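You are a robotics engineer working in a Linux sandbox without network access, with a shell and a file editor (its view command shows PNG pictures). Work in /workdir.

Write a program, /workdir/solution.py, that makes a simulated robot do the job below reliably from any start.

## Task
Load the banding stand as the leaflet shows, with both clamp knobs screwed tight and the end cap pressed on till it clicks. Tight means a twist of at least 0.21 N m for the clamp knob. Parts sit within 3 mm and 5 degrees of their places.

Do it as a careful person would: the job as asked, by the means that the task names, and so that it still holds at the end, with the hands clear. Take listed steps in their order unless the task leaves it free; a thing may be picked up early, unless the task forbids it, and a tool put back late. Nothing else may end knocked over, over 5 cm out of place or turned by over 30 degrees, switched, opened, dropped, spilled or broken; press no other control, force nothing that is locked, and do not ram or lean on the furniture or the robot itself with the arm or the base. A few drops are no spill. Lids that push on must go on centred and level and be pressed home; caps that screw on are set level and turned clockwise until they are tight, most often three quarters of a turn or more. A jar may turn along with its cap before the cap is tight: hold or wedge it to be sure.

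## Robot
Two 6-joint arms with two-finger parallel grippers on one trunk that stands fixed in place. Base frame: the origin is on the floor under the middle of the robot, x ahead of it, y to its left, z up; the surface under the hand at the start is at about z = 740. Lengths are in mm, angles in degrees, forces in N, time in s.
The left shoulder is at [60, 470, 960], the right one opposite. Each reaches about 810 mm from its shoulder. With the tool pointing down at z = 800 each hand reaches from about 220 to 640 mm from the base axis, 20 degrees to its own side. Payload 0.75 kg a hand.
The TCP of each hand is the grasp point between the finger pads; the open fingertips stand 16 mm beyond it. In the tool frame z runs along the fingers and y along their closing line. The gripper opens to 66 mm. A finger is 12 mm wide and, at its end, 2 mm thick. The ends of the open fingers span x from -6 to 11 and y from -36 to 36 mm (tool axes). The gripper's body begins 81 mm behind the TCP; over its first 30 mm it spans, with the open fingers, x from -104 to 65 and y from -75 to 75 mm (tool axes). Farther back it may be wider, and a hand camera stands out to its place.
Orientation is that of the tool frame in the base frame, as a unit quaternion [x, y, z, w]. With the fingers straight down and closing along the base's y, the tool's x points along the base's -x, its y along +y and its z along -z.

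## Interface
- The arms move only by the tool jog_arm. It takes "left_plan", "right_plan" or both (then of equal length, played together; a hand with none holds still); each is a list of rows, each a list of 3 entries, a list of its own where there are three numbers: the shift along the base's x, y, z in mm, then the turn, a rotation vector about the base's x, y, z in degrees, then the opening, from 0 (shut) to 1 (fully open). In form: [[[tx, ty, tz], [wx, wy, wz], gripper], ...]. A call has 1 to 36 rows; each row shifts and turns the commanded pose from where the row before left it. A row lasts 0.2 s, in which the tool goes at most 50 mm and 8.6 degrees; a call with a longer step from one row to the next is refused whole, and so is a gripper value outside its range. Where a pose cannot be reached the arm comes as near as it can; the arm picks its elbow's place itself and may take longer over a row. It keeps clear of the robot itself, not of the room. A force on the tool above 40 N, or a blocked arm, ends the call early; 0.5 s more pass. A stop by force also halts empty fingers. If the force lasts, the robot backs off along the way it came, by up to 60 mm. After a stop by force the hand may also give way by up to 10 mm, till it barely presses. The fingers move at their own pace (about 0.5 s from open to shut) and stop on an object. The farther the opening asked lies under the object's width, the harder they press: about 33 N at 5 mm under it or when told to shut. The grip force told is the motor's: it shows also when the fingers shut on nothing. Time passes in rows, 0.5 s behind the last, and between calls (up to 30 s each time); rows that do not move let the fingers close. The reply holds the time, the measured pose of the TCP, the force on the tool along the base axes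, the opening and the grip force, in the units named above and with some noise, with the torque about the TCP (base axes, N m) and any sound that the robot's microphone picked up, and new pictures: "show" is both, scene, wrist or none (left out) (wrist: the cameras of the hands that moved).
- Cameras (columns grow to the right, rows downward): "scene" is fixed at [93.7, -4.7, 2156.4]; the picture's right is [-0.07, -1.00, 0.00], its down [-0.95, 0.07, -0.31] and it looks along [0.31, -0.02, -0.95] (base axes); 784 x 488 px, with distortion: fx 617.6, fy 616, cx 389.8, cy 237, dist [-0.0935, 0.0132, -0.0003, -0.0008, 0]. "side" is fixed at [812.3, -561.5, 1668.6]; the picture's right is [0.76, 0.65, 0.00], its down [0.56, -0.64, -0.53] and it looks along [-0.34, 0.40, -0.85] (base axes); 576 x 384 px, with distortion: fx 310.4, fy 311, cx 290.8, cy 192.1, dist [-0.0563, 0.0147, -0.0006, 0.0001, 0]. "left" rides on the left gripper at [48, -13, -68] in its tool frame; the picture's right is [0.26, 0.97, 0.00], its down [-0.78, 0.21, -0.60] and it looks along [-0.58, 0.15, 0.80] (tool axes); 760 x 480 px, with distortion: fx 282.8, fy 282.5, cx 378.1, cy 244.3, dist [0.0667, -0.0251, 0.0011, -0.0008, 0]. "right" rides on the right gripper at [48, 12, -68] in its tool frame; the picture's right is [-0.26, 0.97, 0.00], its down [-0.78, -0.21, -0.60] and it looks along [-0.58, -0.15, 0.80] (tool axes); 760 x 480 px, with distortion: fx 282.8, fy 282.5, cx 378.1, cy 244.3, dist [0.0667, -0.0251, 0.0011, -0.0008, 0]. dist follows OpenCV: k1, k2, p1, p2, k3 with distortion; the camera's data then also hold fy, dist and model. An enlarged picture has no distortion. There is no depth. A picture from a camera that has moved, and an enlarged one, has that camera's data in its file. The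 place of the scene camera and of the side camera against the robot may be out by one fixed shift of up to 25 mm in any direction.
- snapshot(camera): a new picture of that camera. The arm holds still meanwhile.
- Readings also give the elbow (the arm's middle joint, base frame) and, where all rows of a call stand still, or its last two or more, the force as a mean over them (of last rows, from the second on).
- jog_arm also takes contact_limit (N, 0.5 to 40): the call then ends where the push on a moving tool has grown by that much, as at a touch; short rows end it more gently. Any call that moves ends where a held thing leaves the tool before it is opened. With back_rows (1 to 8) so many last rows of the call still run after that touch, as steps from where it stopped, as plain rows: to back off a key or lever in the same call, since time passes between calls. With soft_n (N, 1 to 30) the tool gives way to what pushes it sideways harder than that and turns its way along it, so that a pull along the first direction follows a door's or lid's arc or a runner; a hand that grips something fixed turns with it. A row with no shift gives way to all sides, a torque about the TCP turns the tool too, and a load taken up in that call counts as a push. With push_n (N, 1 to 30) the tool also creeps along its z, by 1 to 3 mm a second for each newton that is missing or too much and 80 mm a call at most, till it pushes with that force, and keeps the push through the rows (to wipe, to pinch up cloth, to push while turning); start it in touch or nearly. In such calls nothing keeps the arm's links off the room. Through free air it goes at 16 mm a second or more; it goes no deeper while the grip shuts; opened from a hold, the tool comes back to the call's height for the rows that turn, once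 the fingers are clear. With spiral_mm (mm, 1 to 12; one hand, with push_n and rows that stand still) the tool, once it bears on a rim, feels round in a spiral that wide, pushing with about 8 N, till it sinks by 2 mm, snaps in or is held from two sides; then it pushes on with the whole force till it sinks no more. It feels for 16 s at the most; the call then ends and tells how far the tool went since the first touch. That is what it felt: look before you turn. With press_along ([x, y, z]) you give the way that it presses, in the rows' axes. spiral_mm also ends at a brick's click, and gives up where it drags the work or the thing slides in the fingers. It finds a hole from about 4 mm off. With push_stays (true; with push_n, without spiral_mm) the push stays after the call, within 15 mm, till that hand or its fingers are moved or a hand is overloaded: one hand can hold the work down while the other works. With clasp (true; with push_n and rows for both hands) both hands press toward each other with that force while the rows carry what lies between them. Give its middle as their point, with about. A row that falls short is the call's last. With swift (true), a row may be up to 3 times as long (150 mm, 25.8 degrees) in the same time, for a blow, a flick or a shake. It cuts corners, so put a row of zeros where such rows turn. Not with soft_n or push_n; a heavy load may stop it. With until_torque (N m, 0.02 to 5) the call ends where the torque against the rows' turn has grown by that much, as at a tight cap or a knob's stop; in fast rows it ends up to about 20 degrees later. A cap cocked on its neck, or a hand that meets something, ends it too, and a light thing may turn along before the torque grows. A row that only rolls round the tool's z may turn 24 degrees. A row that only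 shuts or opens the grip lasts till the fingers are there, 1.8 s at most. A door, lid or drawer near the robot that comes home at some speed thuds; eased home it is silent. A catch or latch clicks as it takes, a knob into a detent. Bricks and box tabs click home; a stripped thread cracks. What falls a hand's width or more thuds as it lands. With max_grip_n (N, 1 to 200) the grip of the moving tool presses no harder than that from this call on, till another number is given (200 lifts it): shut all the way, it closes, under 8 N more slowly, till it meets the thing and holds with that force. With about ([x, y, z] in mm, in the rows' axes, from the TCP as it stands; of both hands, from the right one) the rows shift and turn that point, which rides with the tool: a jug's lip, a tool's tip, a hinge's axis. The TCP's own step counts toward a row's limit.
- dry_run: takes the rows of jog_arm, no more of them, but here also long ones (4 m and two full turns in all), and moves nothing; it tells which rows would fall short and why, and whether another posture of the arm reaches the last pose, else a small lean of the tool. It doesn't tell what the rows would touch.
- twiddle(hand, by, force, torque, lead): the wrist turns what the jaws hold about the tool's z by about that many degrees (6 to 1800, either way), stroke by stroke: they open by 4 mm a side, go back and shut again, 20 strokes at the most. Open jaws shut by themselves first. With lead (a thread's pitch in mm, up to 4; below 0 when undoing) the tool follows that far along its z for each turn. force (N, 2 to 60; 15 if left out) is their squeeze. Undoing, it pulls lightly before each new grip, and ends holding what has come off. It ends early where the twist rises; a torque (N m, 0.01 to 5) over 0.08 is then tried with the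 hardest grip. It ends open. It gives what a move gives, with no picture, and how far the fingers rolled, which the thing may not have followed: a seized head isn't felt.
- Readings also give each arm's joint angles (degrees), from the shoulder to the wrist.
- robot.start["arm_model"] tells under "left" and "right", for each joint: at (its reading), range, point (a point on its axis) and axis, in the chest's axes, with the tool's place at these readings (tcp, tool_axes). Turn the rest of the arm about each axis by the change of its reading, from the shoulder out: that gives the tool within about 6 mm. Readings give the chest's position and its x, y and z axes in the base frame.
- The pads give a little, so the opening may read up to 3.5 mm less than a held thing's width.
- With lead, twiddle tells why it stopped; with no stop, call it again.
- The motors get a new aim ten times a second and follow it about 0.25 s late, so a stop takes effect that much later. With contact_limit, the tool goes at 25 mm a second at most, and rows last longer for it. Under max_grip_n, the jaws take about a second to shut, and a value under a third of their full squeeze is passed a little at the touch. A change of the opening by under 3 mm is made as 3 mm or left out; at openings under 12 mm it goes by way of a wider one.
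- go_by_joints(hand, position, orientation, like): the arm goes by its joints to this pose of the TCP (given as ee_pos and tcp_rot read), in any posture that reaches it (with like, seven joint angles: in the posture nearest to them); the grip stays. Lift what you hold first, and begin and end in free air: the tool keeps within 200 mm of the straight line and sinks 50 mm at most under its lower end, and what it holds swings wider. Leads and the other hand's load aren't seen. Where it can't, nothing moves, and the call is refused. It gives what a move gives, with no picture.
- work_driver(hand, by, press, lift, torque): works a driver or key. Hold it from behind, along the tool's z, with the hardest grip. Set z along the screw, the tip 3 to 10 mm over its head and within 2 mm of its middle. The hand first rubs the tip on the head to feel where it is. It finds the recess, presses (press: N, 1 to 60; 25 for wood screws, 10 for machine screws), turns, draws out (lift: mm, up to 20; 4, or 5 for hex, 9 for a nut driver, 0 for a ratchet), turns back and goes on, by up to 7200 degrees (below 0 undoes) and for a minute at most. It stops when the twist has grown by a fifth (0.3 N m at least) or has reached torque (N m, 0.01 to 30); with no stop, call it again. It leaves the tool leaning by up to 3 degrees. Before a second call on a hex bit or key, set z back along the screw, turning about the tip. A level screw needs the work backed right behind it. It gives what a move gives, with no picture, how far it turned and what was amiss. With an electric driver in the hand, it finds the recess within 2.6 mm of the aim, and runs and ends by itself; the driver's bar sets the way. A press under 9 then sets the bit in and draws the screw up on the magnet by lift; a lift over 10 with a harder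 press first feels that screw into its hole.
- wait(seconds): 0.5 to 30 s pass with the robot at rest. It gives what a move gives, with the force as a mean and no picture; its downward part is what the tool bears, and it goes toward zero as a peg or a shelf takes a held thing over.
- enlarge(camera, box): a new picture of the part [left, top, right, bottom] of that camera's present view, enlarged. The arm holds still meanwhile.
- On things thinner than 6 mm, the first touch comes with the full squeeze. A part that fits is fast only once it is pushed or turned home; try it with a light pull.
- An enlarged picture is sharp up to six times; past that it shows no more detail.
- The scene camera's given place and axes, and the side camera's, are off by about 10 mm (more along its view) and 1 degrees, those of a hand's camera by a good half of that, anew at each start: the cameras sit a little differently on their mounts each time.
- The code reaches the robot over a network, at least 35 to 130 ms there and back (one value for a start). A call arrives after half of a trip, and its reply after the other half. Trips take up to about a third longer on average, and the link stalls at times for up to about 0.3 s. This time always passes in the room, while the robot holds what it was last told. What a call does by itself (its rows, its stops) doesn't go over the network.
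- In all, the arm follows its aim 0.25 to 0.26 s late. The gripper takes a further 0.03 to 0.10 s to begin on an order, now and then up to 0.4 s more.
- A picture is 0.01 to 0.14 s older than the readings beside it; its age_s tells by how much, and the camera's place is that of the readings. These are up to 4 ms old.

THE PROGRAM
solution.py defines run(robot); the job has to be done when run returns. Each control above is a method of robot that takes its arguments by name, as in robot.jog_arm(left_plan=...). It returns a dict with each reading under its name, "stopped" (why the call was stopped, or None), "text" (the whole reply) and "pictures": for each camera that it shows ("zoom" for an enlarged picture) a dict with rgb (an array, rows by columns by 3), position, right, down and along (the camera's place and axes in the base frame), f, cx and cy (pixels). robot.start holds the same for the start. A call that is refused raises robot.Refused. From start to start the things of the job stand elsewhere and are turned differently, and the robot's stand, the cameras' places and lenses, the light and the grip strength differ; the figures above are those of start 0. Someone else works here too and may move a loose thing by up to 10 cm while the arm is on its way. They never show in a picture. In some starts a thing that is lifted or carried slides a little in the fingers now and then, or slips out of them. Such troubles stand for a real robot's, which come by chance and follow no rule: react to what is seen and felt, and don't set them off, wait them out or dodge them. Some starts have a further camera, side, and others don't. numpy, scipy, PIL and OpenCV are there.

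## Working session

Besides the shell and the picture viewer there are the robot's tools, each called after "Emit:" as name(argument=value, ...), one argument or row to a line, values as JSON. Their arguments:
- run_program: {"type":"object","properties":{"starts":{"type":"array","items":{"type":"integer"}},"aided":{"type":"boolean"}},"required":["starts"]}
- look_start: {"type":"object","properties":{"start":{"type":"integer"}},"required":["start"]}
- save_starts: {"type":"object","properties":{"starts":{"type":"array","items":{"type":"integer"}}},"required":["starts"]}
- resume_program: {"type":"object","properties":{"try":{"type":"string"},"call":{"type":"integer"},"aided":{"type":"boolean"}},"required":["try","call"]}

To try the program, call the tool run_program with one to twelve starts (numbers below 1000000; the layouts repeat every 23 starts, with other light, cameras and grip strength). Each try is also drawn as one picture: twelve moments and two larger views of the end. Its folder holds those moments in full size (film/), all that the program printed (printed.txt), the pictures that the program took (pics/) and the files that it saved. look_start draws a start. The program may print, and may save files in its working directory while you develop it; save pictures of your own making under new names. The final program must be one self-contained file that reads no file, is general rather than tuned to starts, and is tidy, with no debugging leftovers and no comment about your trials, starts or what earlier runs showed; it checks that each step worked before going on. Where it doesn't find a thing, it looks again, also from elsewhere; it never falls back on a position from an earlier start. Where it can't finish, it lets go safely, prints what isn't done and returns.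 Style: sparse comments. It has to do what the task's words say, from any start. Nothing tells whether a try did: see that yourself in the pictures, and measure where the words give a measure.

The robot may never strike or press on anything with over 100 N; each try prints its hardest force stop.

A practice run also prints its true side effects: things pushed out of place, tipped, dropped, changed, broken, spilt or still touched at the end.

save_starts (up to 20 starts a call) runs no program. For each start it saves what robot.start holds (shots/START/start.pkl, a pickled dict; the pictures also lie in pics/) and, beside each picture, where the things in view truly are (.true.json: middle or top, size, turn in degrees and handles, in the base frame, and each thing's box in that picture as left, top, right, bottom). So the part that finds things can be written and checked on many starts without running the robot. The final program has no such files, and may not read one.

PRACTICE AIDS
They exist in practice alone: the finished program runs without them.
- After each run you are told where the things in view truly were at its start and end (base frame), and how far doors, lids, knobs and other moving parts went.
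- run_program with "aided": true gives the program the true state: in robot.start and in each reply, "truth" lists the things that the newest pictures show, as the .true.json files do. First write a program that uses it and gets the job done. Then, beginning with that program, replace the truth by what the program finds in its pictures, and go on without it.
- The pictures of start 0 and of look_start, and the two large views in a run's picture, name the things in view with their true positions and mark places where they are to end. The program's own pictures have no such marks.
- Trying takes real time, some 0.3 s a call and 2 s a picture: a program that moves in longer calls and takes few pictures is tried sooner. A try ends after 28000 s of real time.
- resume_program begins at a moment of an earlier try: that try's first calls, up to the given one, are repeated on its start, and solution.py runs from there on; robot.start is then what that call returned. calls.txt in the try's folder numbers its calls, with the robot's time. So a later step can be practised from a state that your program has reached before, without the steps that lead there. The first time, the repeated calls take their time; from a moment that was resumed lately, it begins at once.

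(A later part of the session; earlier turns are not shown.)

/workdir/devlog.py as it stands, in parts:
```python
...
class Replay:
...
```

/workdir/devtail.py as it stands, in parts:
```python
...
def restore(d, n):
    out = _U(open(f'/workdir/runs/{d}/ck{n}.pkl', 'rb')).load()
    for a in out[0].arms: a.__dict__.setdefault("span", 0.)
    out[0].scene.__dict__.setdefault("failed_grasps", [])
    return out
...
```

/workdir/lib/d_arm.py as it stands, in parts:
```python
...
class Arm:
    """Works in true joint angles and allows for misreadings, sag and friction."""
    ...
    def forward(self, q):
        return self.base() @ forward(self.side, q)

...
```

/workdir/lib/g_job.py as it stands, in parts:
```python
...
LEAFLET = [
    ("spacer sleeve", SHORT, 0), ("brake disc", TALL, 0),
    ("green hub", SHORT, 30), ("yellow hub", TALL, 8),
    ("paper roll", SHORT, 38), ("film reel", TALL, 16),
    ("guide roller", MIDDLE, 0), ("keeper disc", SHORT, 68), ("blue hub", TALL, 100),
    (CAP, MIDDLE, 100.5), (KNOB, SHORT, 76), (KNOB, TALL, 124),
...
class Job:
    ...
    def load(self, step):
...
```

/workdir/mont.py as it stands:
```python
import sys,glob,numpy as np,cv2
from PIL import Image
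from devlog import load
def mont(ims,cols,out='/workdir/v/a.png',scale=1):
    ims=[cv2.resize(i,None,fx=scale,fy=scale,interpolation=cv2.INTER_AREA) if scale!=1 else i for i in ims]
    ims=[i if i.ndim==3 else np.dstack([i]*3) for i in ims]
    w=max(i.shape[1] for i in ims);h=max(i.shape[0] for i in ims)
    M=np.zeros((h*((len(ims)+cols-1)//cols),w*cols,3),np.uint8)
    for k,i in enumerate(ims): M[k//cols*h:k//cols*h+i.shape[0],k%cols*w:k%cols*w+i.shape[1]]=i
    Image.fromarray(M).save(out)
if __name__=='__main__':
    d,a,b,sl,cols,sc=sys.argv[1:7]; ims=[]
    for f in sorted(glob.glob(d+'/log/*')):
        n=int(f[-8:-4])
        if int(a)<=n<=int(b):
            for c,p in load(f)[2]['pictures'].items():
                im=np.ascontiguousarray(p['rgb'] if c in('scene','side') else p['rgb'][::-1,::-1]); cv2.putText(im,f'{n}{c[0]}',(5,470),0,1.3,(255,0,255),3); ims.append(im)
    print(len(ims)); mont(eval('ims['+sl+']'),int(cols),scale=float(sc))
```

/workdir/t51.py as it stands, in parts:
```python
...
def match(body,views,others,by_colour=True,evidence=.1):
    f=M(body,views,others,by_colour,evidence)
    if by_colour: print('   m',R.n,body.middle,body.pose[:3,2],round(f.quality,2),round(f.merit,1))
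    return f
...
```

Emit:
run_program(
  starts=[6010,6002,6005,5010],
  aided=true,
)

```text
start 6010: the program ran to its end; ended at 1559 s after 930 calls; force stops 0; side effects: none; picture: runs/050_start6010/film.png
truly, at the start (base frame, mm): stand base middle [532.0, -124.0, 813.0], turned -83.0 degrees; brake disc middle [466.0, 129.0, 752.0], turned -74.0 degrees; yellow hub middle [491.0, -587.0, 759.0], turned 62.0 degrees; bundling film reel middle [502.0, 327.0, 798.0], turned -74.0 degrees; blue hub middle [441.0, 215.0, 760.0], turned -74.0 degrees; guide roller middle [552.0, 154.0, 798.0], turned -74.0 degrees; spacer sleeve middle [461.0, -347.0, 763.0], turned -114.0 degrees; green hub middle [404.0, 320.0, 764.0], turned -139.0 degrees; paper band roll middle [633.0, -544.0, 763.0], turned -80.0 degrees; keeper disc middle [476.0, -417.0, 752.0], turned -161.0 degrees; clamp knob middle [527.0, 241.0, 755.0], turned 106.0 degrees; clamp knob middle [536.0, -336.0, 755.0], turned -130.0 degrees; end cap middle [628.0, -329.0, 755.0], turned 48.0 degrees; hub board middle [484.0, 228.0, 753.0], turned -74.0 degrees; hub board middle [559.0, -443.0, 753.0], turned -83.0 degrees
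truly, at the end (base frame, mm): stand base middle [532.0, -124.0, 813.0], turned -84.0 degrees; brake disc middle [521.0, -25.0, 758.0], turned -164.0 degrees; yellow hub middle [521.0, -25.0, 774.0], turned 176.0 degrees; bundling film reel middle [521.0, -25.0, 820.0], turned -6.0 degrees; blue hub middle [521.0, -24.0, 866.0], turned -174.0 degrees; guide roller middle [532.0, -123.0, 804.0], turned -122.0 degrees; spacer sleeve middle [543.0, -223.0, 769.0], turned -172.0 degrees; green hub middle [543.0, -223.0, 800.0], turned 132.0 degrees; paper band roll middle [544.0, -223.0, 807.0], turned -60.0 degrees; keeper disc middle [543.0, -224.0, 826.0], turned 159.0 degrees; clamp knob middle [521.0, -24.0, 885.0], turned 117.0 degrees; clamp knob middle [543.0, -223.0, 837.0], turned 63.0 degrees; end cap middle [532.0, -124.0, 862.0], turned 8.0 degrees; hub board middle [484.0, 228.0, 753.0], turned -74.0 degrees; hub board middle [558.0, -443.0, 753.0], turned -83.0 degrees
Trying again: the clamp knob is not where it was let go.
The stand is loaded, the end cap has clicked and both knobs are tight.

start 6002: the program ran to its end; ended at 1451 s after 845 calls; force stops 0; side effects: none; picture: runs/050_start6002/film.png
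truly, at the start (base frame, mm): stand base middle [538.0, -80.0, 813.0], turned -93.0 degrees; brake disc middle [493.0, 161.0, 752.0], turned -94.0 degrees; yellow hub middle [461.0, -541.0, 760.0], turned 168.0 degrees; bundling film reel middle [591.0, 371.0, 798.0], turned 7.0 degrees; blue hub middle [500.0, 251.0, 760.0], turned -94.0 degrees; guide roller middle [583.0, 155.0, 798.0], turned -94.0 degrees; spacer sleeve middle [590.0, -480.0, 763.0], turned 69.0 degrees; green hub middle [446.0, 394.0, 761.0], turned -168.0 degrees; paper band roll middle [569.0, -550.0, 761.0], turned 175.0 degrees; keeper disc middle [490.0, -401.0, 752.0], turned -174.0 degrees; clamp knob middle [590.0, 244.0, 755.0], turned 86.0 degrees; clamp knob middle [415.0, -439.0, 753.0], turned -59.0 degrees; end cap middle [602.0, -337.0, 749.0], turned 105.0 degrees; hub board middle [509.0, -415.0, 753.0], turned -85.0 degrees; hub board middle [545.0, 248.0, 753.0], turned -94.0 degrees
truly, at the end (base frame, mm): stand base middle [538.0, -80.0, 813.0], turned -93.0 degrees; brake disc middle [544.0, 20.0, 758.0], turned -172.0 degrees; yellow hub middle [544.0, 20.0, 774.0], turned -53.0 degrees; bundling film reel middle [545.0, 20.0, 820.0], turned 7.0 degrees; blue hub middle [544.0, 20.0, 866.0], turned -144.0 degrees; guide roller middle [538.0, -79.0, 804.0], turned -144.0 degrees; spacer sleeve middle [533.0, -179.0, 769.0], turned 109.0 degrees; green hub middle [533.0, -179.0, 800.0], turned 132.0 degrees; paper band roll middle [534.0, -180.0, 807.0], turned -76.0 degrees; keeper disc middle [533.0, -179.0, 826.0], turned -144.0 degrees; clamp knob middle [544.0, 20.0, 885.0], turned -91.0 degrees; clamp knob middle [533.0, -180.0, 837.0], turned 60.0 degrees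; end cap middle [538.0, -80.0, 862.0], turned 138.0 degrees; hub board middle [510.0, -414.0, 753.0], turned -85.0 degrees
Trying again: the yellow hub is not where it was let go.
The stand is loaded, the end cap has clicked and both knobs are tight.

start 6005: the program ran to its end; ended at 1123 s after 627 calls; force stops 0; side effects: none; picture: runs/050_start6005/film.png
truly, at the start (base frame, mm): stand base middle [550.0, 31.0, 813.0], turned -85.0 degrees; brake disc middle [509.0, 260.0, 752.0], turned -69.0 degrees; yellow hub middle [537.0, -412.0, 760.0], turned 61.0 degrees; bundling film reel middle [553.0, 466.0, 798.0], turned -15.0 degrees; blue hub middle [477.0, 344.0, 760.0], turned -69.0 degrees; guide roller middle [593.0, 292.0, 798.0], turned -69.0 degrees; spacer sleeve middle [663.0, -147.0, 755.0], turned -33.0 degrees; green hub middle [422.0, 479.0, 761.0], turned -155.0 degrees; paper band roll middle [656.0, -393.0, 763.0], turned -141.0 degrees; keeper disc middle [520.0, -232.0, 752.0], turned 129.0 degrees; clamp knob middle [561.0, 376.0, 755.0], turned 111.0 degrees; clamp knob middle [642.0, -278.0, 755.0], turned 116.0 degrees; end cap middle [475.0, -441.0, 747.0], turned -85.0 degrees; hub board middle [568.0, -289.0, 753.0], turned -85.0 degrees; hub board middle [519.0, 360.0, 753.0], turned -69.0 degrees
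truly, at the end (base frame, mm): stand base middle [550.0, 31.0, 813.0], turned -85.0 degrees; brake disc middle [541.0, 131.0, 758.0], turned -131.0 degrees; yellow hub middle [542.0, 131.0, 774.0], turned -170.0 degrees; bundling film reel middle [541.0, 130.0, 820.0], turned -55.0 degrees; blue hub middle [541.0, 130.0, 866.0], turned -130.0 degrees; guide roller middle [550.0, 31.0, 804.0], turned -98.0 degrees; spacer sleeve middle [559.0, -68.0, 769.0], turned -24.0 degrees; green hub middle [559.0, -68.0, 800.0], turned -15.0 degrees; paper band roll middle [558.0, -68.0, 807.0], turned -121.0 degrees; keeper disc middle [559.0, -68.0, 826.0], turned 168.0 degrees; clamp knob middle [561.0, 376.0, 755.0], turned 111.0 degrees; clamp knob middle [649.0, -6.0, 747.0], turned -29.0 degrees; end cap middle [550.0, 31.0, 862.0], turned 85.0 degrees; hub board middle [519.0, 360.0, 753.0], turned -69.0 degrees
Trying again: the clamp knob slipped out of the fingers.
Trying again: there is no way to grasp the clamp knob.
Trying again: there is no way to grasp the clamp knob.
Trying again: there is no way to grasp the clamp knob.
Trying again: there is no way to grasp the clamp knob.
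Trying again: there is no way to grasp the clamp knob.
Trying again: there is no way to grasp the clamp knob.
Trying again: there is no way to grasp the clamp knob.
Cannot finish: there is no way to grasp the clamp knob. Not done: clamp knob, clamp knob.

start 5010: the program ran to its end; ended at 1451 s after 857 calls; force stops 0; side effects: none; picture: runs/050_start5010/film.png
truly, at the start (base frame, mm): stand base middle [508.0, -147.0, 813.0], turned -176.0 degrees; brake disc middle [553.0, 159.0, 752.0], turned -88.0 degrees; yellow hub middle [437.0, -497.0, 760.0], turned 135.0 degrees; bundling film reel middle [647.0, 451.0, 768.0], turned -170.0 degrees; blue hub middle [549.0, 249.0, 760.0], turned -88.0 degrees; guide roller middle [643.0, 163.0, 798.0], turned -88.0 degrees; spacer sleeve middle [424.0, -383.0, 755.0], turned -163.0 degrees; green hub middle [543.0, 387.0, 762.0], turned 161.0 degrees; paper band roll middle [546.0, -477.0, 763.0], turned 109.0 degrees; keeper disc middle [613.0, -289.0, 752.0], turned 153.0 degrees; clamp knob middle [639.0, 252.0, 755.0], turned 92.0 degrees; clamp knob middle [530.0, -336.0, 755.0], turned 178.0 degrees; end cap middle [464.0, -341.0, 755.0], turned -141.0 degrees; hub board middle [531.0, -391.0, 753.0], turned -93.0 degrees; hub board middle [594.0, 251.0, 753.0], turned -88.0 degrees
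truly, at the end (base frame, mm): stand base middle [509.0, -152.0, 813.0], turned -178.0 degrees; brake disc middle [609.0, -149.0, 758.0], turned 171.0 degrees; yellow hub middle [609.0, -148.0, 774.0], turned 112.0 degrees; bundling film reel middle [609.0, -148.0, 820.0], turned -107.0 degrees; blue hub middle [609.0, -148.0, 866.0], turned -175.0 degrees; guide roller middle [509.0, -152.0, 804.0], turned -165.0 degrees; spacer sleeve middle [409.0, -156.0, 769.0], turned -109.0 degrees; green hub middle [409.0, -156.0, 800.0], turned 8.0 degrees; paper band roll middle [409.0, -156.0, 807.0], turned 85.0 degrees; keeper disc middle [409.0, -156.0, 826.0], turned 125.0 degrees; clamp knob middle [609.0, -148.0, 885.0], turned 118.0 degrees; clamp knob middle [409.0, -156.0, 837.0], turned 109.0 degrees; end cap middle [509.0, -152.0, 862.0], turned -124.0 degrees; hub board middle [531.0, -390.0, 753.0], turned -93.0 degrees
Trying again: the clamp knob is not where it was let go.
The stand is loaded, the end cap has clicked and both knobs are tight.
```

```bash
cd /workdir && cat > sec.py <<'EOF'
import sys,glob,re
for d in sorted(glob.glob('runs/'+sys.argv[1]+'*')):
    L=open(d+'/out.txt').read().splitlines(); print('##',d)
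    for i,l in enumerate(L):
        if 'FIRST' in l:
            out=[l]
            for m in L[i+2:i+6]:
                if 'CHECKPOINT' in m: break
                out.append(re.sub(r' \[\d+, .*','',m.split(' ',1)[1]).replace('confirm','c'))
            print(re.sub(r' +',' ',' | '.join(out))[:190])
EOF
python sec.py 050
```

```text
## runs/050_start5010
88 FIRST [-0.2 -0.2 1.8] 0.1 | c 0.57 [5.1 0.2 0.1] 0.0 | c spacer sleeve 0.86 [0.2 0.3 1.6] 0.2 | seated [-0.1 0. 3.3] 0.3 | plan spacer sleeve right 2.3 direct tilt 0 (0.1, 10,
161 FIRST [ 0. -0.5 1. ] 0.3 | c 0.6 [-4.5 1.6 0.4] 0.0 | c brake disc 0.89 [ 0.5 -0.2 0.6] 0.3 | seated [ 0.2 -0.5 1.2] 0.1
190 FIRST [-0.6 0.5 0.2] 0.3 | c 0.59 [-3.2 -4.7 0. ] 0.0 | c green hub 0.79 [ 0.4 -1.7 1.1] 0.1 | seated [-0.1 -0.8 1.3] 0.2
225 FIRST [-0.5 -0.1 0.4] 0.2 | c 0.48 [-2.7 1.9 -0.1] 0.0 | c yellow hub 0.61 [ 1.3 0.5 -0.2] 0.7 | seated [-1.2 0. 0.3] 0.5
251 FIRST [-0.1 0.6 -0.8] 0.1 | c 0.57 [ 1.5 -4.2 -0.1] 0.0 | c paper roll 0.79 [-0.1 0.1 0.6] 0.9 | seated [ 0.2 -0. -0.1] 1.0
299 FIRST [-0.7 0.7 -0.4] 1.0 | c 0.47 [ 4.7 -2. 0.3] 0.0 | c film reel 0.78 [ 0.4 -0.3 0.8] 0.8 | seated [-0.6 0.2 0.1] 0.3
346 FIRST [-0.3 -0. 1.2] 0.2 | c 0.64 [-2.3 4.4 -0. ] 0.0 | c guide roller 0.89 [ 0.4 -0.2 1. ] 0.1 | seated [ 0. -0.2 2.3] 0.2
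372 FIRST [0.1 0.3 1.1] 0.3 | c 0.55 [ 4.1 -2. 0.1] 0.0 | c keeper disc 0.84 [-0.2 0.3 0.4] 0.6 | seated [-0. -0.3 1.4] 0.5
415 FIRST [ 1. 0.1 -0.2] 0.3 | c 0.71 [4.7 1.6 0.3] 0.0 | c blue hub 0.78 [-0.5 -0.5 1.1] 0.4 | seated [ 0.5 -0.2 0.5] 0.7
440 FIRST [ 0.5 -0.2 -0.2] 0.5 | c 0.67 [-5. -0.6 0.1] 0.0 | c end cap 0.76 [-0.6 0.2 2. ] 0.6 | seated [-0.1 -0.3 1.7] 1.2 | c 0.78 [-0.5 -0.1 -0. ] 0.0
607 FIRST [-0.3 0.4 -1.8] 0.3 | c 0.61 [ 0. 4.7 -0.1] 0.0 | c clamp knob 0.72 [ 0.1 -0.5 1.5] 0.8 | seated [-0.3 0.1 -0.2] 1.0
850 FIRST [-0.3 -0.4 0.2] 0.5 | c 0.7 [4.2 1.5 0.4] 0.0 | c clamp knob 0.77 [-0.4 -0.1 0.3] 0.2 | seated [-0.1 -0.8 0. ] 0.7 | END t 1450.8 cpu 116
## runs/050_start6002
78 FIRST [-0.5 -0.3 1. ] 0.1 | c 0.71 [5.5 0.7 0.1] 0.0 | c spacer sleeve 0.92 [ 0.2 0.1 -0. ] 0.0 | seated [-0.3 -0.6 0.8] 0.1
112 FIRST [-0.9 0.3 -0.1] 0.2 | c 0.66 [-5.9 1.8 0.3] 0.0 | c brake disc 0.95 [-0.7 -0.2 0.2] 0.2 | seated [-0.2 -0.2 -0.2] 0.0
154 FIRST [ 0.2 0.7 -0.7] 0.2 | c 0.74 [-1.9 -2.7 -0.5] 0.0 | c green hub 0.91 [0.2 0.2 0.4] 0.2 | seated [-0.8 -0.4 0.1] 0.1
217 FIRST [ 0.4 -0.9 -0.9] 0.0 | c 0.65 [-3.8 2.3 -0.2] 0.0 | c paper roll 0.86 [ 0.3 0.2 -0.2] 0.4 | seated [-0. -1.5 -0.8] 0.4
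249 FIRST [ 1.4 1. -0.8] 0.9 | c 0.59 [ 1.6 -4.5 0.3] 0.0 | c film reel 0.74 [-0.6 -0. 0.4] 0.2 | seated [ 1. 0.8 -0.7] 0.8
295 FIRST [-0.2 0.7 -0.5] 0.2 | c 0.66 [ 4.6 -2.5 -0.4] 0.0 | c guide roller 0.9 [-0.3 -0.2 0.1] 0.2 | seated [-0.6 0.8 -0. ] 0.2
320 FIRST [-0.7 0.2 0.4] 0.3 | c 0.64 [-2.4 6.1 -0.1] 0.0 | c keeper disc 0.92 [-0.1 0.3 -0.2] 0.4 | seated [-0.8 -1.2 0.4] 0.2
348 FIRST [ 0.1 -0.1 0.2] 0.1 | c 0.62 [ 3.9 -2.9 -0.1] 0.0 | c blue hub 0.81 [-0.4 0.1 0.2] 0.2 | seated [0.5 0.2 0.5] 0.2
401 FIRST [ 1. -0. 0.6] 0.0 | c 0.73 [ 4.9 1.9 -0.2] 0.0 | c end cap 0.88 [-0.8 -0. 0.7] 0.1 | seated [ 0.1 -0.4 1.5] 0.1 | c 0.75 [ 0.1 0.6 -0.1] 0.0
556 FIRST [ 0.4 -0.1 -1.2] 0.3 | c 0.76 [-4.9 -0.8 -0. ] 0.0 | c clamp knob 0.84 [0.1 0.1 0.8] 0.7 | seated [ 0.2 -0.2 -0.4] 0.4
838 FIRST [-0.5 0.4 0.1] 0.4 | c 0.65 [-0.1 5.2 -0.3] 0.0 | c clamp knob 0.65 [ 0.1 0.2 -0.6] 0.1 | seated [-0.1 0.4 -0.2] 0.3 | END t 1450.5 cpu 104
## runs/050_start6005
78 FIRST [-0.6 -0.2 0.7] 0.4 | c 0.57 [4.8 0. 0.4] 0.0 | c spacer sleeve 0.79 [-0.1 -0.1 -0.1] 0.3 | seated [0.2 0.1 0.2] 0.5
112 FIRST [-0.3 0.2 -0.7] 0.1 | c 0.59 [-3.9 1.4 -0.2] 0.0 | c brake disc 0.9 [ 0.6 -0.2 -0.1] 0.2 | seated [-0.4 0.2 -0.6] 0.3
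157 FIRST [-0.4 0.1 -0.1] 0.4 | c 0.57 [-3.1 -4.1 0.1] 0.0 | c green hub 0.78 [-0. -0.1 0. ] 0.0 | seated [-0.2 0.2 -0.2] 0.4
205 FIRST [-0.4 1.1 0.2] 0.1 | c 0.59 [-5. 1.8 -0.2] 0.0 | c yellow hub 0.77 [ 0.5 -0.7 -0. ] 0.1 | seated [0.4 0.2 0.4] 0.1
236 FIRST [-0.4 0.1 -0.6] 0.5 | c 0.58 [ 1.8 -5. 0.1] 0.0 | c paper roll 0.8 [-0.2 -0.3 -0. ] 0.4 | seated [-0.7 0.2 -0.8] 0.3
266 FIRST [ 1.1 -0.4 -1.6] 0.9 | c 0.57 [ 4.4 -2.5 -0.2] 0.0 | c film reel 0.84 [-0.2 -0.2 0.1] 0.4 | seated [ 0.9 -0.5 -1.3] 0.5
295 FIRST [0.1 0.1 0.6] 0.3 | c 0.6 [-2.5 3.8 -0.1] 0.0 | c guide roller 0.86 [-0. -0.6 0.1] 0.2 | seated [0.1 0.1 0.8] 0.4
320 FIRST [-0.5 -0.3 1.3] 0.5 | c 0.52 [ 4.1 -2.8 0.4] 0.0 | c keeper disc 0.79 [0.1 0.1 0. ] 0.4 | seated [-0.4 -0.1 0.9] 0.7
346 FIRST [-0.6 -0. -0.1] 0.2 | c 0.66 [4.8 1.7 0.1] 0.0 | c blue hub 0.87 [ 0.1 -0.2 0.4] 0.4 | seated [-0.4 -0.3 0.2] 0.5
375 FIRST [ 0.3 0.8 -0. ] 0.2 | c 0.69 [-6.2 -1.3 -0.2] 0.0 | c end cap 0.79 [-1.9 -1.3 1.2] 0.0 | seated [-0.4 -0.1 1.4] 0.2 | c 0.73 [-0.2 0.4 -0.2] 0.0
## runs/050_start6010
78 FIRST [-0.5 0.2 1.5] 0.1 | c 0.66 [ 4.9 0.2 -0.3] 0.0 | c spacer sleeve 0.88 [-0.1 -0. 1.3] 0.2 | seated [-0.1 0.4 3.1] 0.2 | plan spacer sleeve right 2.2 direct tilt 0 (0.1, 18,
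133 FIRST [-0.3 0.3 -0.7] 0.4 | c 0.6 [-5.7 0.7 0.1] 0.0 | c brake disc 0.92 [-0.6 -1.3 2.5] 0.3 | seated [-0.1 -0.2 1.7] 0.6
180 FIRST [-0.4 -0.7 1.5] 0.2 | c 0.69 [-3.7 -4.5 0.1] 0.0 | c green hub 0.88 [-0.2 -0.1 0.4] 0.1 | seated [ 0.3 -0.2 1.8] 0.1
211 FIRST [-0.1 0.1 1.2] 0.2 | c 0.65 [-4.4 1.4 0.4] 0.0 | c yellow hub 0.82 [ 0.8 -0.1 -0.6] 0.1 | seated [-0.1 0.1 0.1] 0.3
240 FIRST [ 0.5 -0.7 -0.9] 0.3 | c 0.68 [ 2. -5.4 0.2] 0.0 | c paper roll 0.84 [-0.1 -0.2 0.2] 0.2 | seated [ 0.5 -0.2 -0.9] 0.5
272 FIRST [ 1.8 -2.7 0.7] 1.3 | c 0.6 [ 7.8 -9.3 0. ] 0.0 | c film reel 0.79 [ 3.3 -5.5 -1.7] 1.3 | seated [ 1.1 -1.3 -1.1] 0.8
322 FIRST [-1.2 1. 1.3] 0.1 | c 0.65 [-2.4 4. -0.4] 0.0 | c guide roller 0.91 [ 0.2 -0.3 -0.1] 0.1 | seated [-1. 1.1 1.6] 0.1
346 FIRST [-0.2 -1.6 1.2] 0.2 | c 0.66 [ 4. -3.1 -0.1] 0.0 | c keeper disc 0.85 [-0.1 -0. 0.6] 0.4 | seated [-0. -1.2 1.9] 0.3
373 FIRST [ 1.5 -3. -1.1] 0.6 | c 0.66 [ 6.3 -2.5 0.3] 0.0 | c blue hub 0.89 [-0.3 -0.9 2.4] 0.8 | seated [-0.3 0.2 1. ] 0.4
400 FIRST [0.6 0.1 0.5] 0.3 | c 0.71 [-5.4 -2.2 0.6] 0.0 | c end cap 0.81 [-1.1 -1. 2.2] 0.3 | seated [-0. 0.4 2.1] 0.5 | c 0.67 [-0. 0.5 -0. ] 0.0
575 FIRST [ 0.1 1.1 -1.8] 0.3 | c 0.71 [0. 4.5 0.1] 0.0 | c clamp knob 0.82 [ 0.1 -0.9 1.5] 0.3 | seated [ 0.1 0.6 -0.4] 0.5
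923 FIRST [ 0.1 -0.1 -0.3] 0.5 | c 0.75 [5.2 1.2 0. ] 0.0 | c clamp knob 0.87 [-0. 0.1 0.1] 0.1 | seated [-0.1 0. -0.2] 0.6 | END t 1559.3 cpu 110
```

```bash
cd /workdir && awk '/CHECKPOINT clamp knob/{f=1} f' runs/050_start6005/out.txt | cut -c1-150 | head -40
```

```text
392 ==== CHECKPOINT clamp knob t None cpu 64
392 plan clamp knob right 4.1 direct tilt 0 (0.4, 25, [19, 51, 69, -7, 35, 14]) (1.7, 25, [37, 50, 55, 7, 51, -16])
395 confirm clamp knob 0.9 [ 0.7  0.1 -0.1] 0.0 [100, 96, 39, 57]
397 confirm clamp knob 0.76 [-0.  -0.1  0.2] 0.0 [100, 96, 53, 51]
398 close_in [1.1 0.2 0.2] [-3.8 -1.6  1.5]
399 width 29.1 31.4
401 confirm clamp knob 0.84 [ 0.2  0.1 -0.1] 0.4 [100, 96]
401 viewpoint [0. 0. 0.] 1.23
403 confirm clamp knob 0.85 [-0.1  0.   0.2] 0.2 [100, 96]
403 confirm  0.72 [ 0.4 -0.3  0.2] 0.0 [100, 97]
404 confirm tip 0.67 [-0.2 -0.3  0. ] 0.0 [100, 96]
405 home 0 [ 1.1 -2.  -0.3]
406 home 1 [ 1.5 -0.3  0.8]
407 home 2 [-0.7 -0.8 -1.9]
408 home 3 [ 0.8 -1.  -0.6]
409 home 4 [ 0.8 -0.4 -0.2]
410 lower 0.0 [0.2 0.4 3. ] [-2.6 -2.   4.7] 30.5
410 entered [ 1.  -0.  -0.1] [-2.6 -2.   4.7]
411 confirm clamp knob 0.8 [-4.3 -0.3  1.5] 0.5 [44, 100]
411 knob_offset [4.1 3.3 0.5] [-2.6 -2.   4.7]
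412 pull 0.7147574666465744 [ 1.   0.9 -3. ]
413 pull 0.04028526629826956 [ 3.8  3.9 -2.5]
414 pull -0.15136548434588804 [ 1.7  1.4 -1.9]
414 viewpoint [0. 0. 0.] 1.28
416 confirm clamp knob 0.86 [-0.1  0.   0.3] 0.4 [100, 96]
416 confirm  0.72 [-0.2  0.1  0.2] 0.0 [100, 96]
417 confirm tip 0.65 [-0.1 -0.3 -0. ] 0.0 [100, 96]
418 home 0 [ 1.7 -2.  -1.1]
419 home 1 [ 1.6 -1.5  0.3]
420 home 2 [ 1.6 -0.   0.8]
421 home 3 [-0.5 -0.6 -0.8]
422 lower 0.0 [-0.4  0.2  3.2] [-0.8 -0.6  2.5] 29.4
422 entered [-0.9 -0.4  0.2] [-0.8 -0.6  2.5]
423 confirm clamp knob 0.87 [-7.6 -0.3  3.9] 0.7 [24, 100]
423 knob_offset [ 4.9  6.  -0. ] [-0.8 -0.6  2.5]
424 pull 0.41828093465687743 [ 1.4  1.9 -2.5]
425 pull 0.734268103610475 [ 0.8  1.6 -1.5]
426 pull -0.3677049691650609 [ 0.4  0.7 -2.2]
426 REFIT 1.6307379988588244
426 viewpoint [0. 0. 0.] 1.27
```

```bash
cd /workdir; awk '/CHECKPOINT clamp knob/{f=1} f' runs/050_start6005/out.txt | grep -v " home \|confirm  \|confirm tip" | cut -c1-150 | sed -n '27,75p'; python mont.py runs/050_start6005 401 470 "[0,3,6,9,12,13]" 3 0.6 2>/dev/null || python mont.py runs/050_start6005 401 450 "0:18:3" 3 0.6
```

```text
426 viewpoint [0. 0. 0.] 1.27
428 confirm clamp knob 0.8 [-0.2 -0.1  0.2] 0.4 [100, 96]
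431 STOP stopped in row 3 (right hand): the held thing left the tool; the commanded pose is now the measured 
431 TROUBLE the clamp knob slipped out of the fingers
434 ==== CHECKPOINT clamp knob t 691.0 cpu 70
440 LOOK_ON_POST 3 0.05 (array([-11.8, -14.3,   0.7]), 10)
446 LOOK_FOR clamp knob 230 3 0.75 (array([650.4,  -7.8, 747.4]), 180)
452 LOOK_FOR clamp knob 130 3 0.71 (array([650.5,  -7.6, 747.7]), 180)
452 TROUBLE there is no way to grasp the clamp knob
453 ==== CHECKPOINT clamp knob t 730.0 cpu 76
459 LOOK_FOR clamp knob 230 3 0.66 (array([650.3,  -7.4, 747.7]), 180)
465 LOOK_FOR clamp knob 130 3 0.72 (array([650.7,  -7.5, 747.8]), 180)
465 TROUBLE there is no way to grasp the clamp knob
520 confirm clamp knob 0.77 [-0.1  0.1 -0. ] 0.0 [100, 96]
520 REVISED []
520 ==== CHECKPOINT clamp knob t None cpu 88
520 TROUBLE there is no way to grasp the clamp knob
520 ==== CHECKPOINT clamp knob t None cpu 90
526 LOOK_FOR clamp knob 230 3 0.69 (array([650.5,  -7.8, 748. ]), 177)
532 LOOK_FOR clamp knob 130 3 0.7 (array([650.9,  -7.5, 747.8]), 180)
532 TROUBLE there is no way to grasp the clamp knob
533 ==== CHECKPOINT clamp knob t 902.3 cpu 101
539 LOOK_FOR clamp knob 230 3 0.69 (array([650.7,  -7.5, 747.6]), 178)
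545 LOOK_FOR clamp knob 130 3 0.72 (array([650.7,  -7.6, 747.7]), 180)
545 TROUBLE there is no way to grasp the clamp knob
600 confirm clamp knob 0.77 [ 0.  -0.   0.1] 0.0 [100, 96]
600 REVISED []
600 ==== CHECKPOINT clamp knob t None cpu 118
600 TROUBLE there is no way to grasp the clamp knob
600 ==== CHECKPOINT clamp knob t None cpu 120
606 LOOK_FOR clamp knob 230 3 0.72 (array([650.6,  -7.5, 747.6]), 177)
612 LOOK_FOR clamp knob 130 3 0.74 (array([650.6,  -7.4, 747.7]), 180)
612 TROUBLE there is no way to grasp the clamp knob
613 ==== CHECKPOINT clamp knob t 1079.6 cpu 132
619 LOOK_FOR clamp knob 230 3 0.67 (array([650.1,  -7.4, 747.6]), 180)
625 LOOK_FOR clamp knob 130 3 0.74 (array([650.5,  -7.6, 747.7]), 180)
625 TROUBLE there is no way to grasp the clamp knob
627 END t 1122.6 cpu 139
25
17
```

View /workdir/v/a.png

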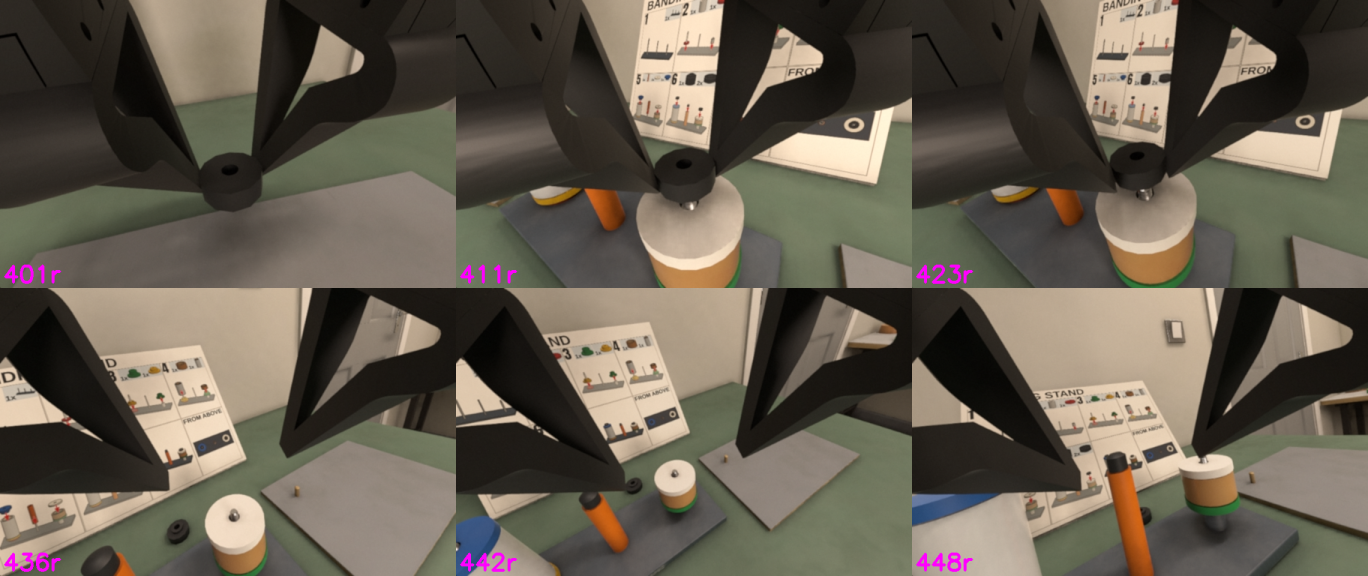

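```bash
cd /workdir && cat > t53.py <<'EOF'
import dev,sys
from dev import *
d,n,last=sys.argv[1],int(sys.argv[2]),int(sys.argv[3])
dev._R=R=Replay('runs/'+d,n); dev._LOG=open('/dev/null','w')
dev.checkpoint=lambda *a:None
job,_=restore(d,n)
F=Arm.run_up
def run_up(s,goal):
    p=F(s,goal); print(R.n,'way',p[-1]-p[-4],'from',(s.tool-goal)[:3,3].round(1),'F',s.force,'w',s.width,[t['centre'] for t in R.last.get('truth',[]) if 'knob' in t['name']]); print('    ',*[(s.forward(q)-goal)[:3,3].round(1) for q in p])
    if R.n>=last: raise End
    return p
Arm.run_up=run_up
try: job.load(LEAFLET[len(job.scene.loaded)])
except End as e: print(e)
for k in range(n+9,last+3):
    nm,kw,r=load(f'runs/{d}/log/{k:04d}.pkl')
    print(k,nm,r.get('right_ee_pos'),r.get('right_contact_force'),r.get('right_width'),[(t['centre'],t['yaw']) for t in r.get('truth',[]) if 'knob' in t['name'] and t['centre'][1]<100])
EOF
python t53.py 050_start6005 392 430
```

```text
404 way [ 0.5   1.    1.4   1.5  -1.67 -1.5 ] from [-8.3 -4.4 35.7] F [ 0.3 -0.7 -2.4] w 29.1 [[561.0, 376.0, 755.0], [550.0, -73.0, 884.0]]
     [-3.  -4.9 29.7] [ 2.3 -5.5 23.7] [ 7.5 -6.1 17.6] [ 7.5 -6.1 17.6] [ 4.5 -3.6 10.5] [ 1.9 -1.5  4.4] [0. 0. 0.]
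405 way [ 0.5   1.    1.4   1.5  -1.67 -1.5 ] from [ 1.1 -2.  -0.3] F [-0.7 -1.4  0.6] w 29.1 [[561.0, 376.0, 755.0], [559.0, -71.0, 848.0]]
     [ 7.5 -6.1 17.6] [ 7.5 -6.1 17.6] [ 4.5 -3.6 10.5] [ 1.9 -1.5  4.4] [0. 0. 0.]
406 way [ 0.5   1.    1.4   1.5  -1.67 -1.5 ] from [ 1.5 -0.3  0.8] F [1.  0.4 1.7] w 29.1 [[561.0, 376.0, 755.0], [560.0, -69.0, 849.0]]
     [ 7.5 -6.1 17.6] [ 7.5 -6.1 17.6] [ 4.5 -3.6 10.5] [ 1.9 -1.5  4.4] [0. 0. 0.]
407 way [ 0.5   1.    1.4   1.5  -1.67 -1.5 ] from [-0.6 -0.8 -1.9] F [ 0.1  1.3 -0.4] w 30.0 [[561.0, 376.0, 755.0], [561.0, -66.0, 846.0]]
     [ 7.5 -6.1 17.6] [ 7.5 -6.1 17.6] [ 4.5 -3.6 10.5] [ 1.9 -1.5  4.4] [0. 0. 0.]
408 way [ 0.5   1.    1.4   1.5  -1.67 -1.5 ] from [ 0.8 -1.  -0.6] F [-1.3 -0.6  0.3] w 30.5 [[561.0, 376.0, 755.0], [562.0, -66.0, 847.0]]
     [ 7.5 -6.1 17.6] [ 7.5 -6.1 17.6] [ 4.5 -3.6 10.5] [ 1.9 -1.5  4.4] [0. 0. 0.]
417 way [ 0.5   1.    1.4   1.5  -1.66 -1.5 ] from [-6.3 -4.  36.1] F [ 6.5  4.9 -0.8] w 30.5 [[561.0, 376.0, 755.0], [551.0, -73.0, 884.0]]
     [ 0.7 -4.8 26.8] [ 7.5 -5.8 17.4] [ 7.5 -5.8 17.4] [ 4.6 -3.4 10.4] [ 1.9 -1.4  4.3] [0. 0. 0.]
418 way [ 0.5   1.    1.4   1.5  -1.66 -1.5 ] from [ 1.7 -2.  -1.1] F [-1.  -1.7  0.1] w 30.5 [[561.0, 376.0, 755.0], [560.0, -71.0, 847.0]]
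     [ 7.5 -5.8 17.4] [ 7.5 -5.8 17.4] [ 4.6 -3.4 10.4] [ 1.9 -1.4  4.3] [0. 0. 0.]
419 way [ 0.5   1.    1.4   1.5  -1.66 -1.5 ] from [ 1.7 -1.4  0.3] F [-0.8 -0.2  2. ] w 30.5 [[561.0, 376.0, 755.0], [560.0, -70.0, 848.0]]
     [ 7.5 -5.8 17.4] [ 7.5 -5.8 17.4] [ 4.6 -3.4 10.4] [ 1.9 -1.4  4.3] [0. 0. 0.]
420 way [ 0.5   1.    1.4   1.5  -1.66 -1.5 ] from [1.5 0.  0.8] F [1.2 0.8 2.2] w 30.5 [[561.0, 376.0, 755.0], [559.0, -69.0, 849.0]]
     [ 7.5 -5.8 17.4] [ 7.5 -5.8 17.4] [ 4.6 -3.4 10.4] [ 1.9 -1.4  4.3] [0. 0. 0.]
429 way [ 0.5   1.    1.4  -1.5  -1.63  1.5 ] from [-6.6  0.6 40.1] F [ 3.   2.3 -1.4] w 29.1 [[561.0, 376.0, 755.0], [550.0, -69.0, 888.0]]
     [-3.5  0.4 32.4] [-0.4  0.  24.6] [ 2.7 -0.4 16.9] [ 2.7 -0.4 16.9] [ 1.7 -0.2 10.1] [ 0.7 -0.1  4.2] [ 0. -0.  0.]
Trying again: the clamp knob slipped out of the fingers.
Trying again: there is no way to grasp the clamp knob.
Trying again: there is no way to grasp the clamp knob.
Trying again: there is no way to grasp the clamp knob.
Trying again: there is no way to grasp the clamp knob.
Trying again: there is no way to grasp the clamp knob.
Trying again: there is no way to grasp the clamp knob.
Trying again: there is no way to grasp the clamp knob.Traceback (most recent call last):
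  File "/workdir/t53.py", line 13, in <module>
    try: job.load(LEAFLET[len(job.scene.loaded)])
         ~~~~~~~~^^^^^^^^^^^^^^^^^^^^^^^^^^^^^^^^
  File "/workdir/lib/g_job.py", line 602, in load
    if self.advance(step, min(2.5 + 0.2 * moves, 3.6)):
       ~~~~~~~~~~~~^^^^^^^^^^^^^^^^^^^^^^^^^^^^^^^^^^^
  File "/workdir/lib/g_job.py", line 584, in advance
    raise Trouble(f"there is no way to grasp the {name}")
dev.Trouble: there is no way to grasp the clamp knob
```

```bash
cd /workdir && cat > t54.py <<'EOF'
import glob,re,numpy as np,os
for f in sorted(glob.glob('runs/0[2-5]*/out.txt')):
    held=None; ev=[]
    def flush(how):
        global held,ev
        if held and (any(np.hypot(e[1][0],e[1][2])>2.6 for e in ev[1:]) or how!='ok'):
            print(f[5:-8],held,how,' '.join(f'{n}:({v[0]:.0f},{v[2]:.0f};{a:.0f})' for n,v,a in ev)[:150])
        held=None; ev=[]
    name=None
    for l in open(f):
        m=re.match(r'\d+ plan (\w+ \w+)',l)
        if m: flush('ok'); name=m[1]
        if ' width ' in l and name: held=name; name=None; continue
        m=re.match(r'(\d+) confirm (\w+ \w+) ([\d.]+) \[(.*?)\] ([\d.]+) \[\d+, \d+\]$',l)
        if m and m[2]==held and float(m[3])>.5: ev.append((m[1],np.array(m[4].split(),float),float(m[5])))
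        if 'TROUBLE' in l: flush(l.split()[0]+(' SLIP' if 'slipped' in l else ' other'))
        if 'CHECKPOINT' in l: flush('ok')
EOF
python t54.py
```

```text
021_start1 yellow hub 171 SLIP 170:(-0,1;0)
021_start10 clamp knob 570 other 504:(-1,1;0) 506:(-0,0;0) 511:(-5,2;1) 514:(-0,0;0) 519:(-1,0;5) 521:(-0,0;1) 525:(-0,0;0) 530:(0,-0;0) 532:(-0,0;0) 536:(0,-0;0) 542:(-0,0;1) 545:(-0
021_start11 spacer sleeve 64 SLIP 
021_start6 clamp knob 425 other 379:(-1,1;1) 381:(-0,0;0) 386:(-0,-2;1) 388:(-1,1;0) 392:(0,-0;0) 400:(-0,0;0) 403:(0,-0;0) 409:(-4,2;2) 412:(-0,0;1) 419:(0,-0;0) 421:(0,-0;1)
021_start9 clamp knob 445 other 400:(-1,0;0) 402:(-0,0;0) 407:(0,2;0) 410:(0,0;1) 416:(-1,1;0) 419:(0,-0;0) 425:(-0,0;0) 428:(0,-0;0) 433:(-0,1;0) 436:(0,-0;0) 443:(1,1;0)
022_start32 film reel ok 195:(0,-0;0) 197:(1,3;2)
023_start24 brake disc 89 SLIP 87:(-0,-0;0)
023_start24 green hub 145 SLIP 
023_start24 yellow hub 204 SLIP 
023_start27 green hub 121 SLIP 
023_start27 green hub 145 SLIP 144:(0,0;0)
023_start27 yellow hub 208 SLIP 206:(0,0;0)
023_start27 paper roll 254 SLIP 
023_start27 film reel 301 SLIP 299:(-0,-0;1)
023_start27 guide roller 434 other 
023_start27 keeper disc 530 SLIP 528:(0,-0;0)
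023_start27 blue hub 581 SLIP 579:(1,1;1)
023_start31 green hub 159 SLIP 
023_start31 paper roll 245 SLIP 243:(0,-1;1)
023_start34 brake disc 89 SLIP 87:(0,-0;0)
023_start34 yellow hub 184 SLIP 
023_start34 yellow hub 207 SLIP 
023_start34 paper roll 255 SLIP 
023_start34 film reel 301 SLIP 299:(-1,-0;0)
023_start34 film reel 360 other 357:(-0,-0;0) 359:(0,0;0)
023_start34 film reel 435 other 432:(0,0;1) 434:(0,-0;0)
023_start34 guide roller 529 SLIP 
023_start34 blue hub 610 SLIP 
023_start34 end cap 673 SLIP 671:(0,-0;0)
023_start34 clamp knob 753 SLIP 751:(-0,-0;0)
023_start34 clamp knob ok 776:(-0,1;1) 778:(-0,0;0) 782:(-5,2;1) 787:(0,-0;0) 791:(0,-0;1)
023_start46 green hub 115 SLIP 113:(-0,-0;0)
023_start48 spacer sleeve 68 SLIP 66:(-1,-0;0)
023_start48 green hub 163 SLIP 161:(-1,0;0)
023_start48 yellow hub 211 SLIP 209:(-1,0;0)
023_start48 film reel 282 SLIP 
023_start48 guide roller 332 SLIP 330:(-0,-1;1)
023_start48 keeper disc 378 SLIP 
023_start48 blue hub 421 SLIP 
023_start48 end cap 464 SLIP 
025_start28 yellow hub 285 SLIP 284:(0,0;0)
027_start46 green hub 153 SLIP 
035_start2337 clamp knob ok 332:(-0,-1;1) 334:(-0,0;0) 340:(-7,1;2) 345:(-0,0;0) 349:(-0,0;0)
035_start2346 green hub ok 113:(-0,-0;0) 115:(0,4;3)
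036_start2403 spacer sleeve 66 SLIP 65:(1,-0;0)
036_start2403 paper roll ok 207:(-0,-1;0) 209:(0,3;1)
036_start2403 blue hub 332 SLIP 331:(-0,0;0)
036_start2404 clamp knob ok 520:(-1,-1;0) 522:(-0,0;0) 528:(-4,4;1) 533:(-0,0;0) 539:(2,2;1)
038_start15 yellow hub ok 176:(-1,0;0) 178:(3,6;3)
041_start19 film reel 230 other 228:(-1,-2;0) 230:(0,0;0)
041_start37 film reel ok 200:(-0,-0;1) 202:(1,3;1)
041_start38 clamp knob 430 other 348:(-0,-0;0) 350:(-0,0;0) 357:(1,-1;2) 362:(-1,2;1) 367:(0,-0;1) 373:(0,0;0) 380:(-0,0;0) 386:(0,-0;0) 392:(-0,-0;0) 398:(-0,0;0) 402:(0,-0;0) 408:(0
041_start40 guide roller ok 241:(-0,-0;1) 243:(2,3;1)
041_start41 spacer sleeve 72 SLIP 
041_start41 blue hub 381 SLIP 380:(0,-1;0)
041_start43 clamp knob ok 357:(-1,-0;0) 359:(-0,0;0) 366:(-3,-0;1) 372:(0,-0;1) 377:(-1,0;0)
041_start45 green hub ok 121:(-0,-0;0) 123:(0,7;2)
041_start45 end cap ok 360:(-0,-0;1) 362:(1,3;2)
045_start5014 spacer sleeve ok 65:(0,-1;1) 67:(2,3;2)
045_start5022 spacer sleeve 101 other 
046_start2400 spacer sleeve 97 SLIP 
049_start6002 end cap 405 other 330:(-1,2;0) 332:(-0,0;0) 341:(-0,0;0) 351:(-0,0;0) 359:(1,-4;1) 373:(-0,0;0) 386:(-0,0;0) 397:(-0,0;0)
049_start6010 green hub 112 SLIP 
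049_start6010 guide roller 268 SLIP 260:(-0,-0;1) 262:(0,-0;0)
050_start5010 clamp knob ok 622:(-0,-0;0) 624:(3,-1;1)
050_start5010 clamp knob 655 other 639:(-0,-0;1) 641:(0,-0;0) 648:(1,1;1)
050_start6002 yellow hub 188 other 169:(-0,0;0) 171:(0,0;0)
050_start6005 clamp knob 431 SLIP 401:(0,-0;0) 403:(-0,0;0) 411:(-4,2;0) 416:(-0,0;0) 423:(-8,4;1) 428:(-0,0;0)
050_start6010 clamp knob 677 other 590:(0,-0;1) 592:(0,0;0) 597:(0,-0;0) 603:(0,0;0) 609:(-0,0;0) 615:(-0,0;0) 620:(0,-0;0) 626:(-0,0;0) 636:(0,-0;0) 642:(-0,0;0) 646:(0,-0;0) 652:(0,0;
```

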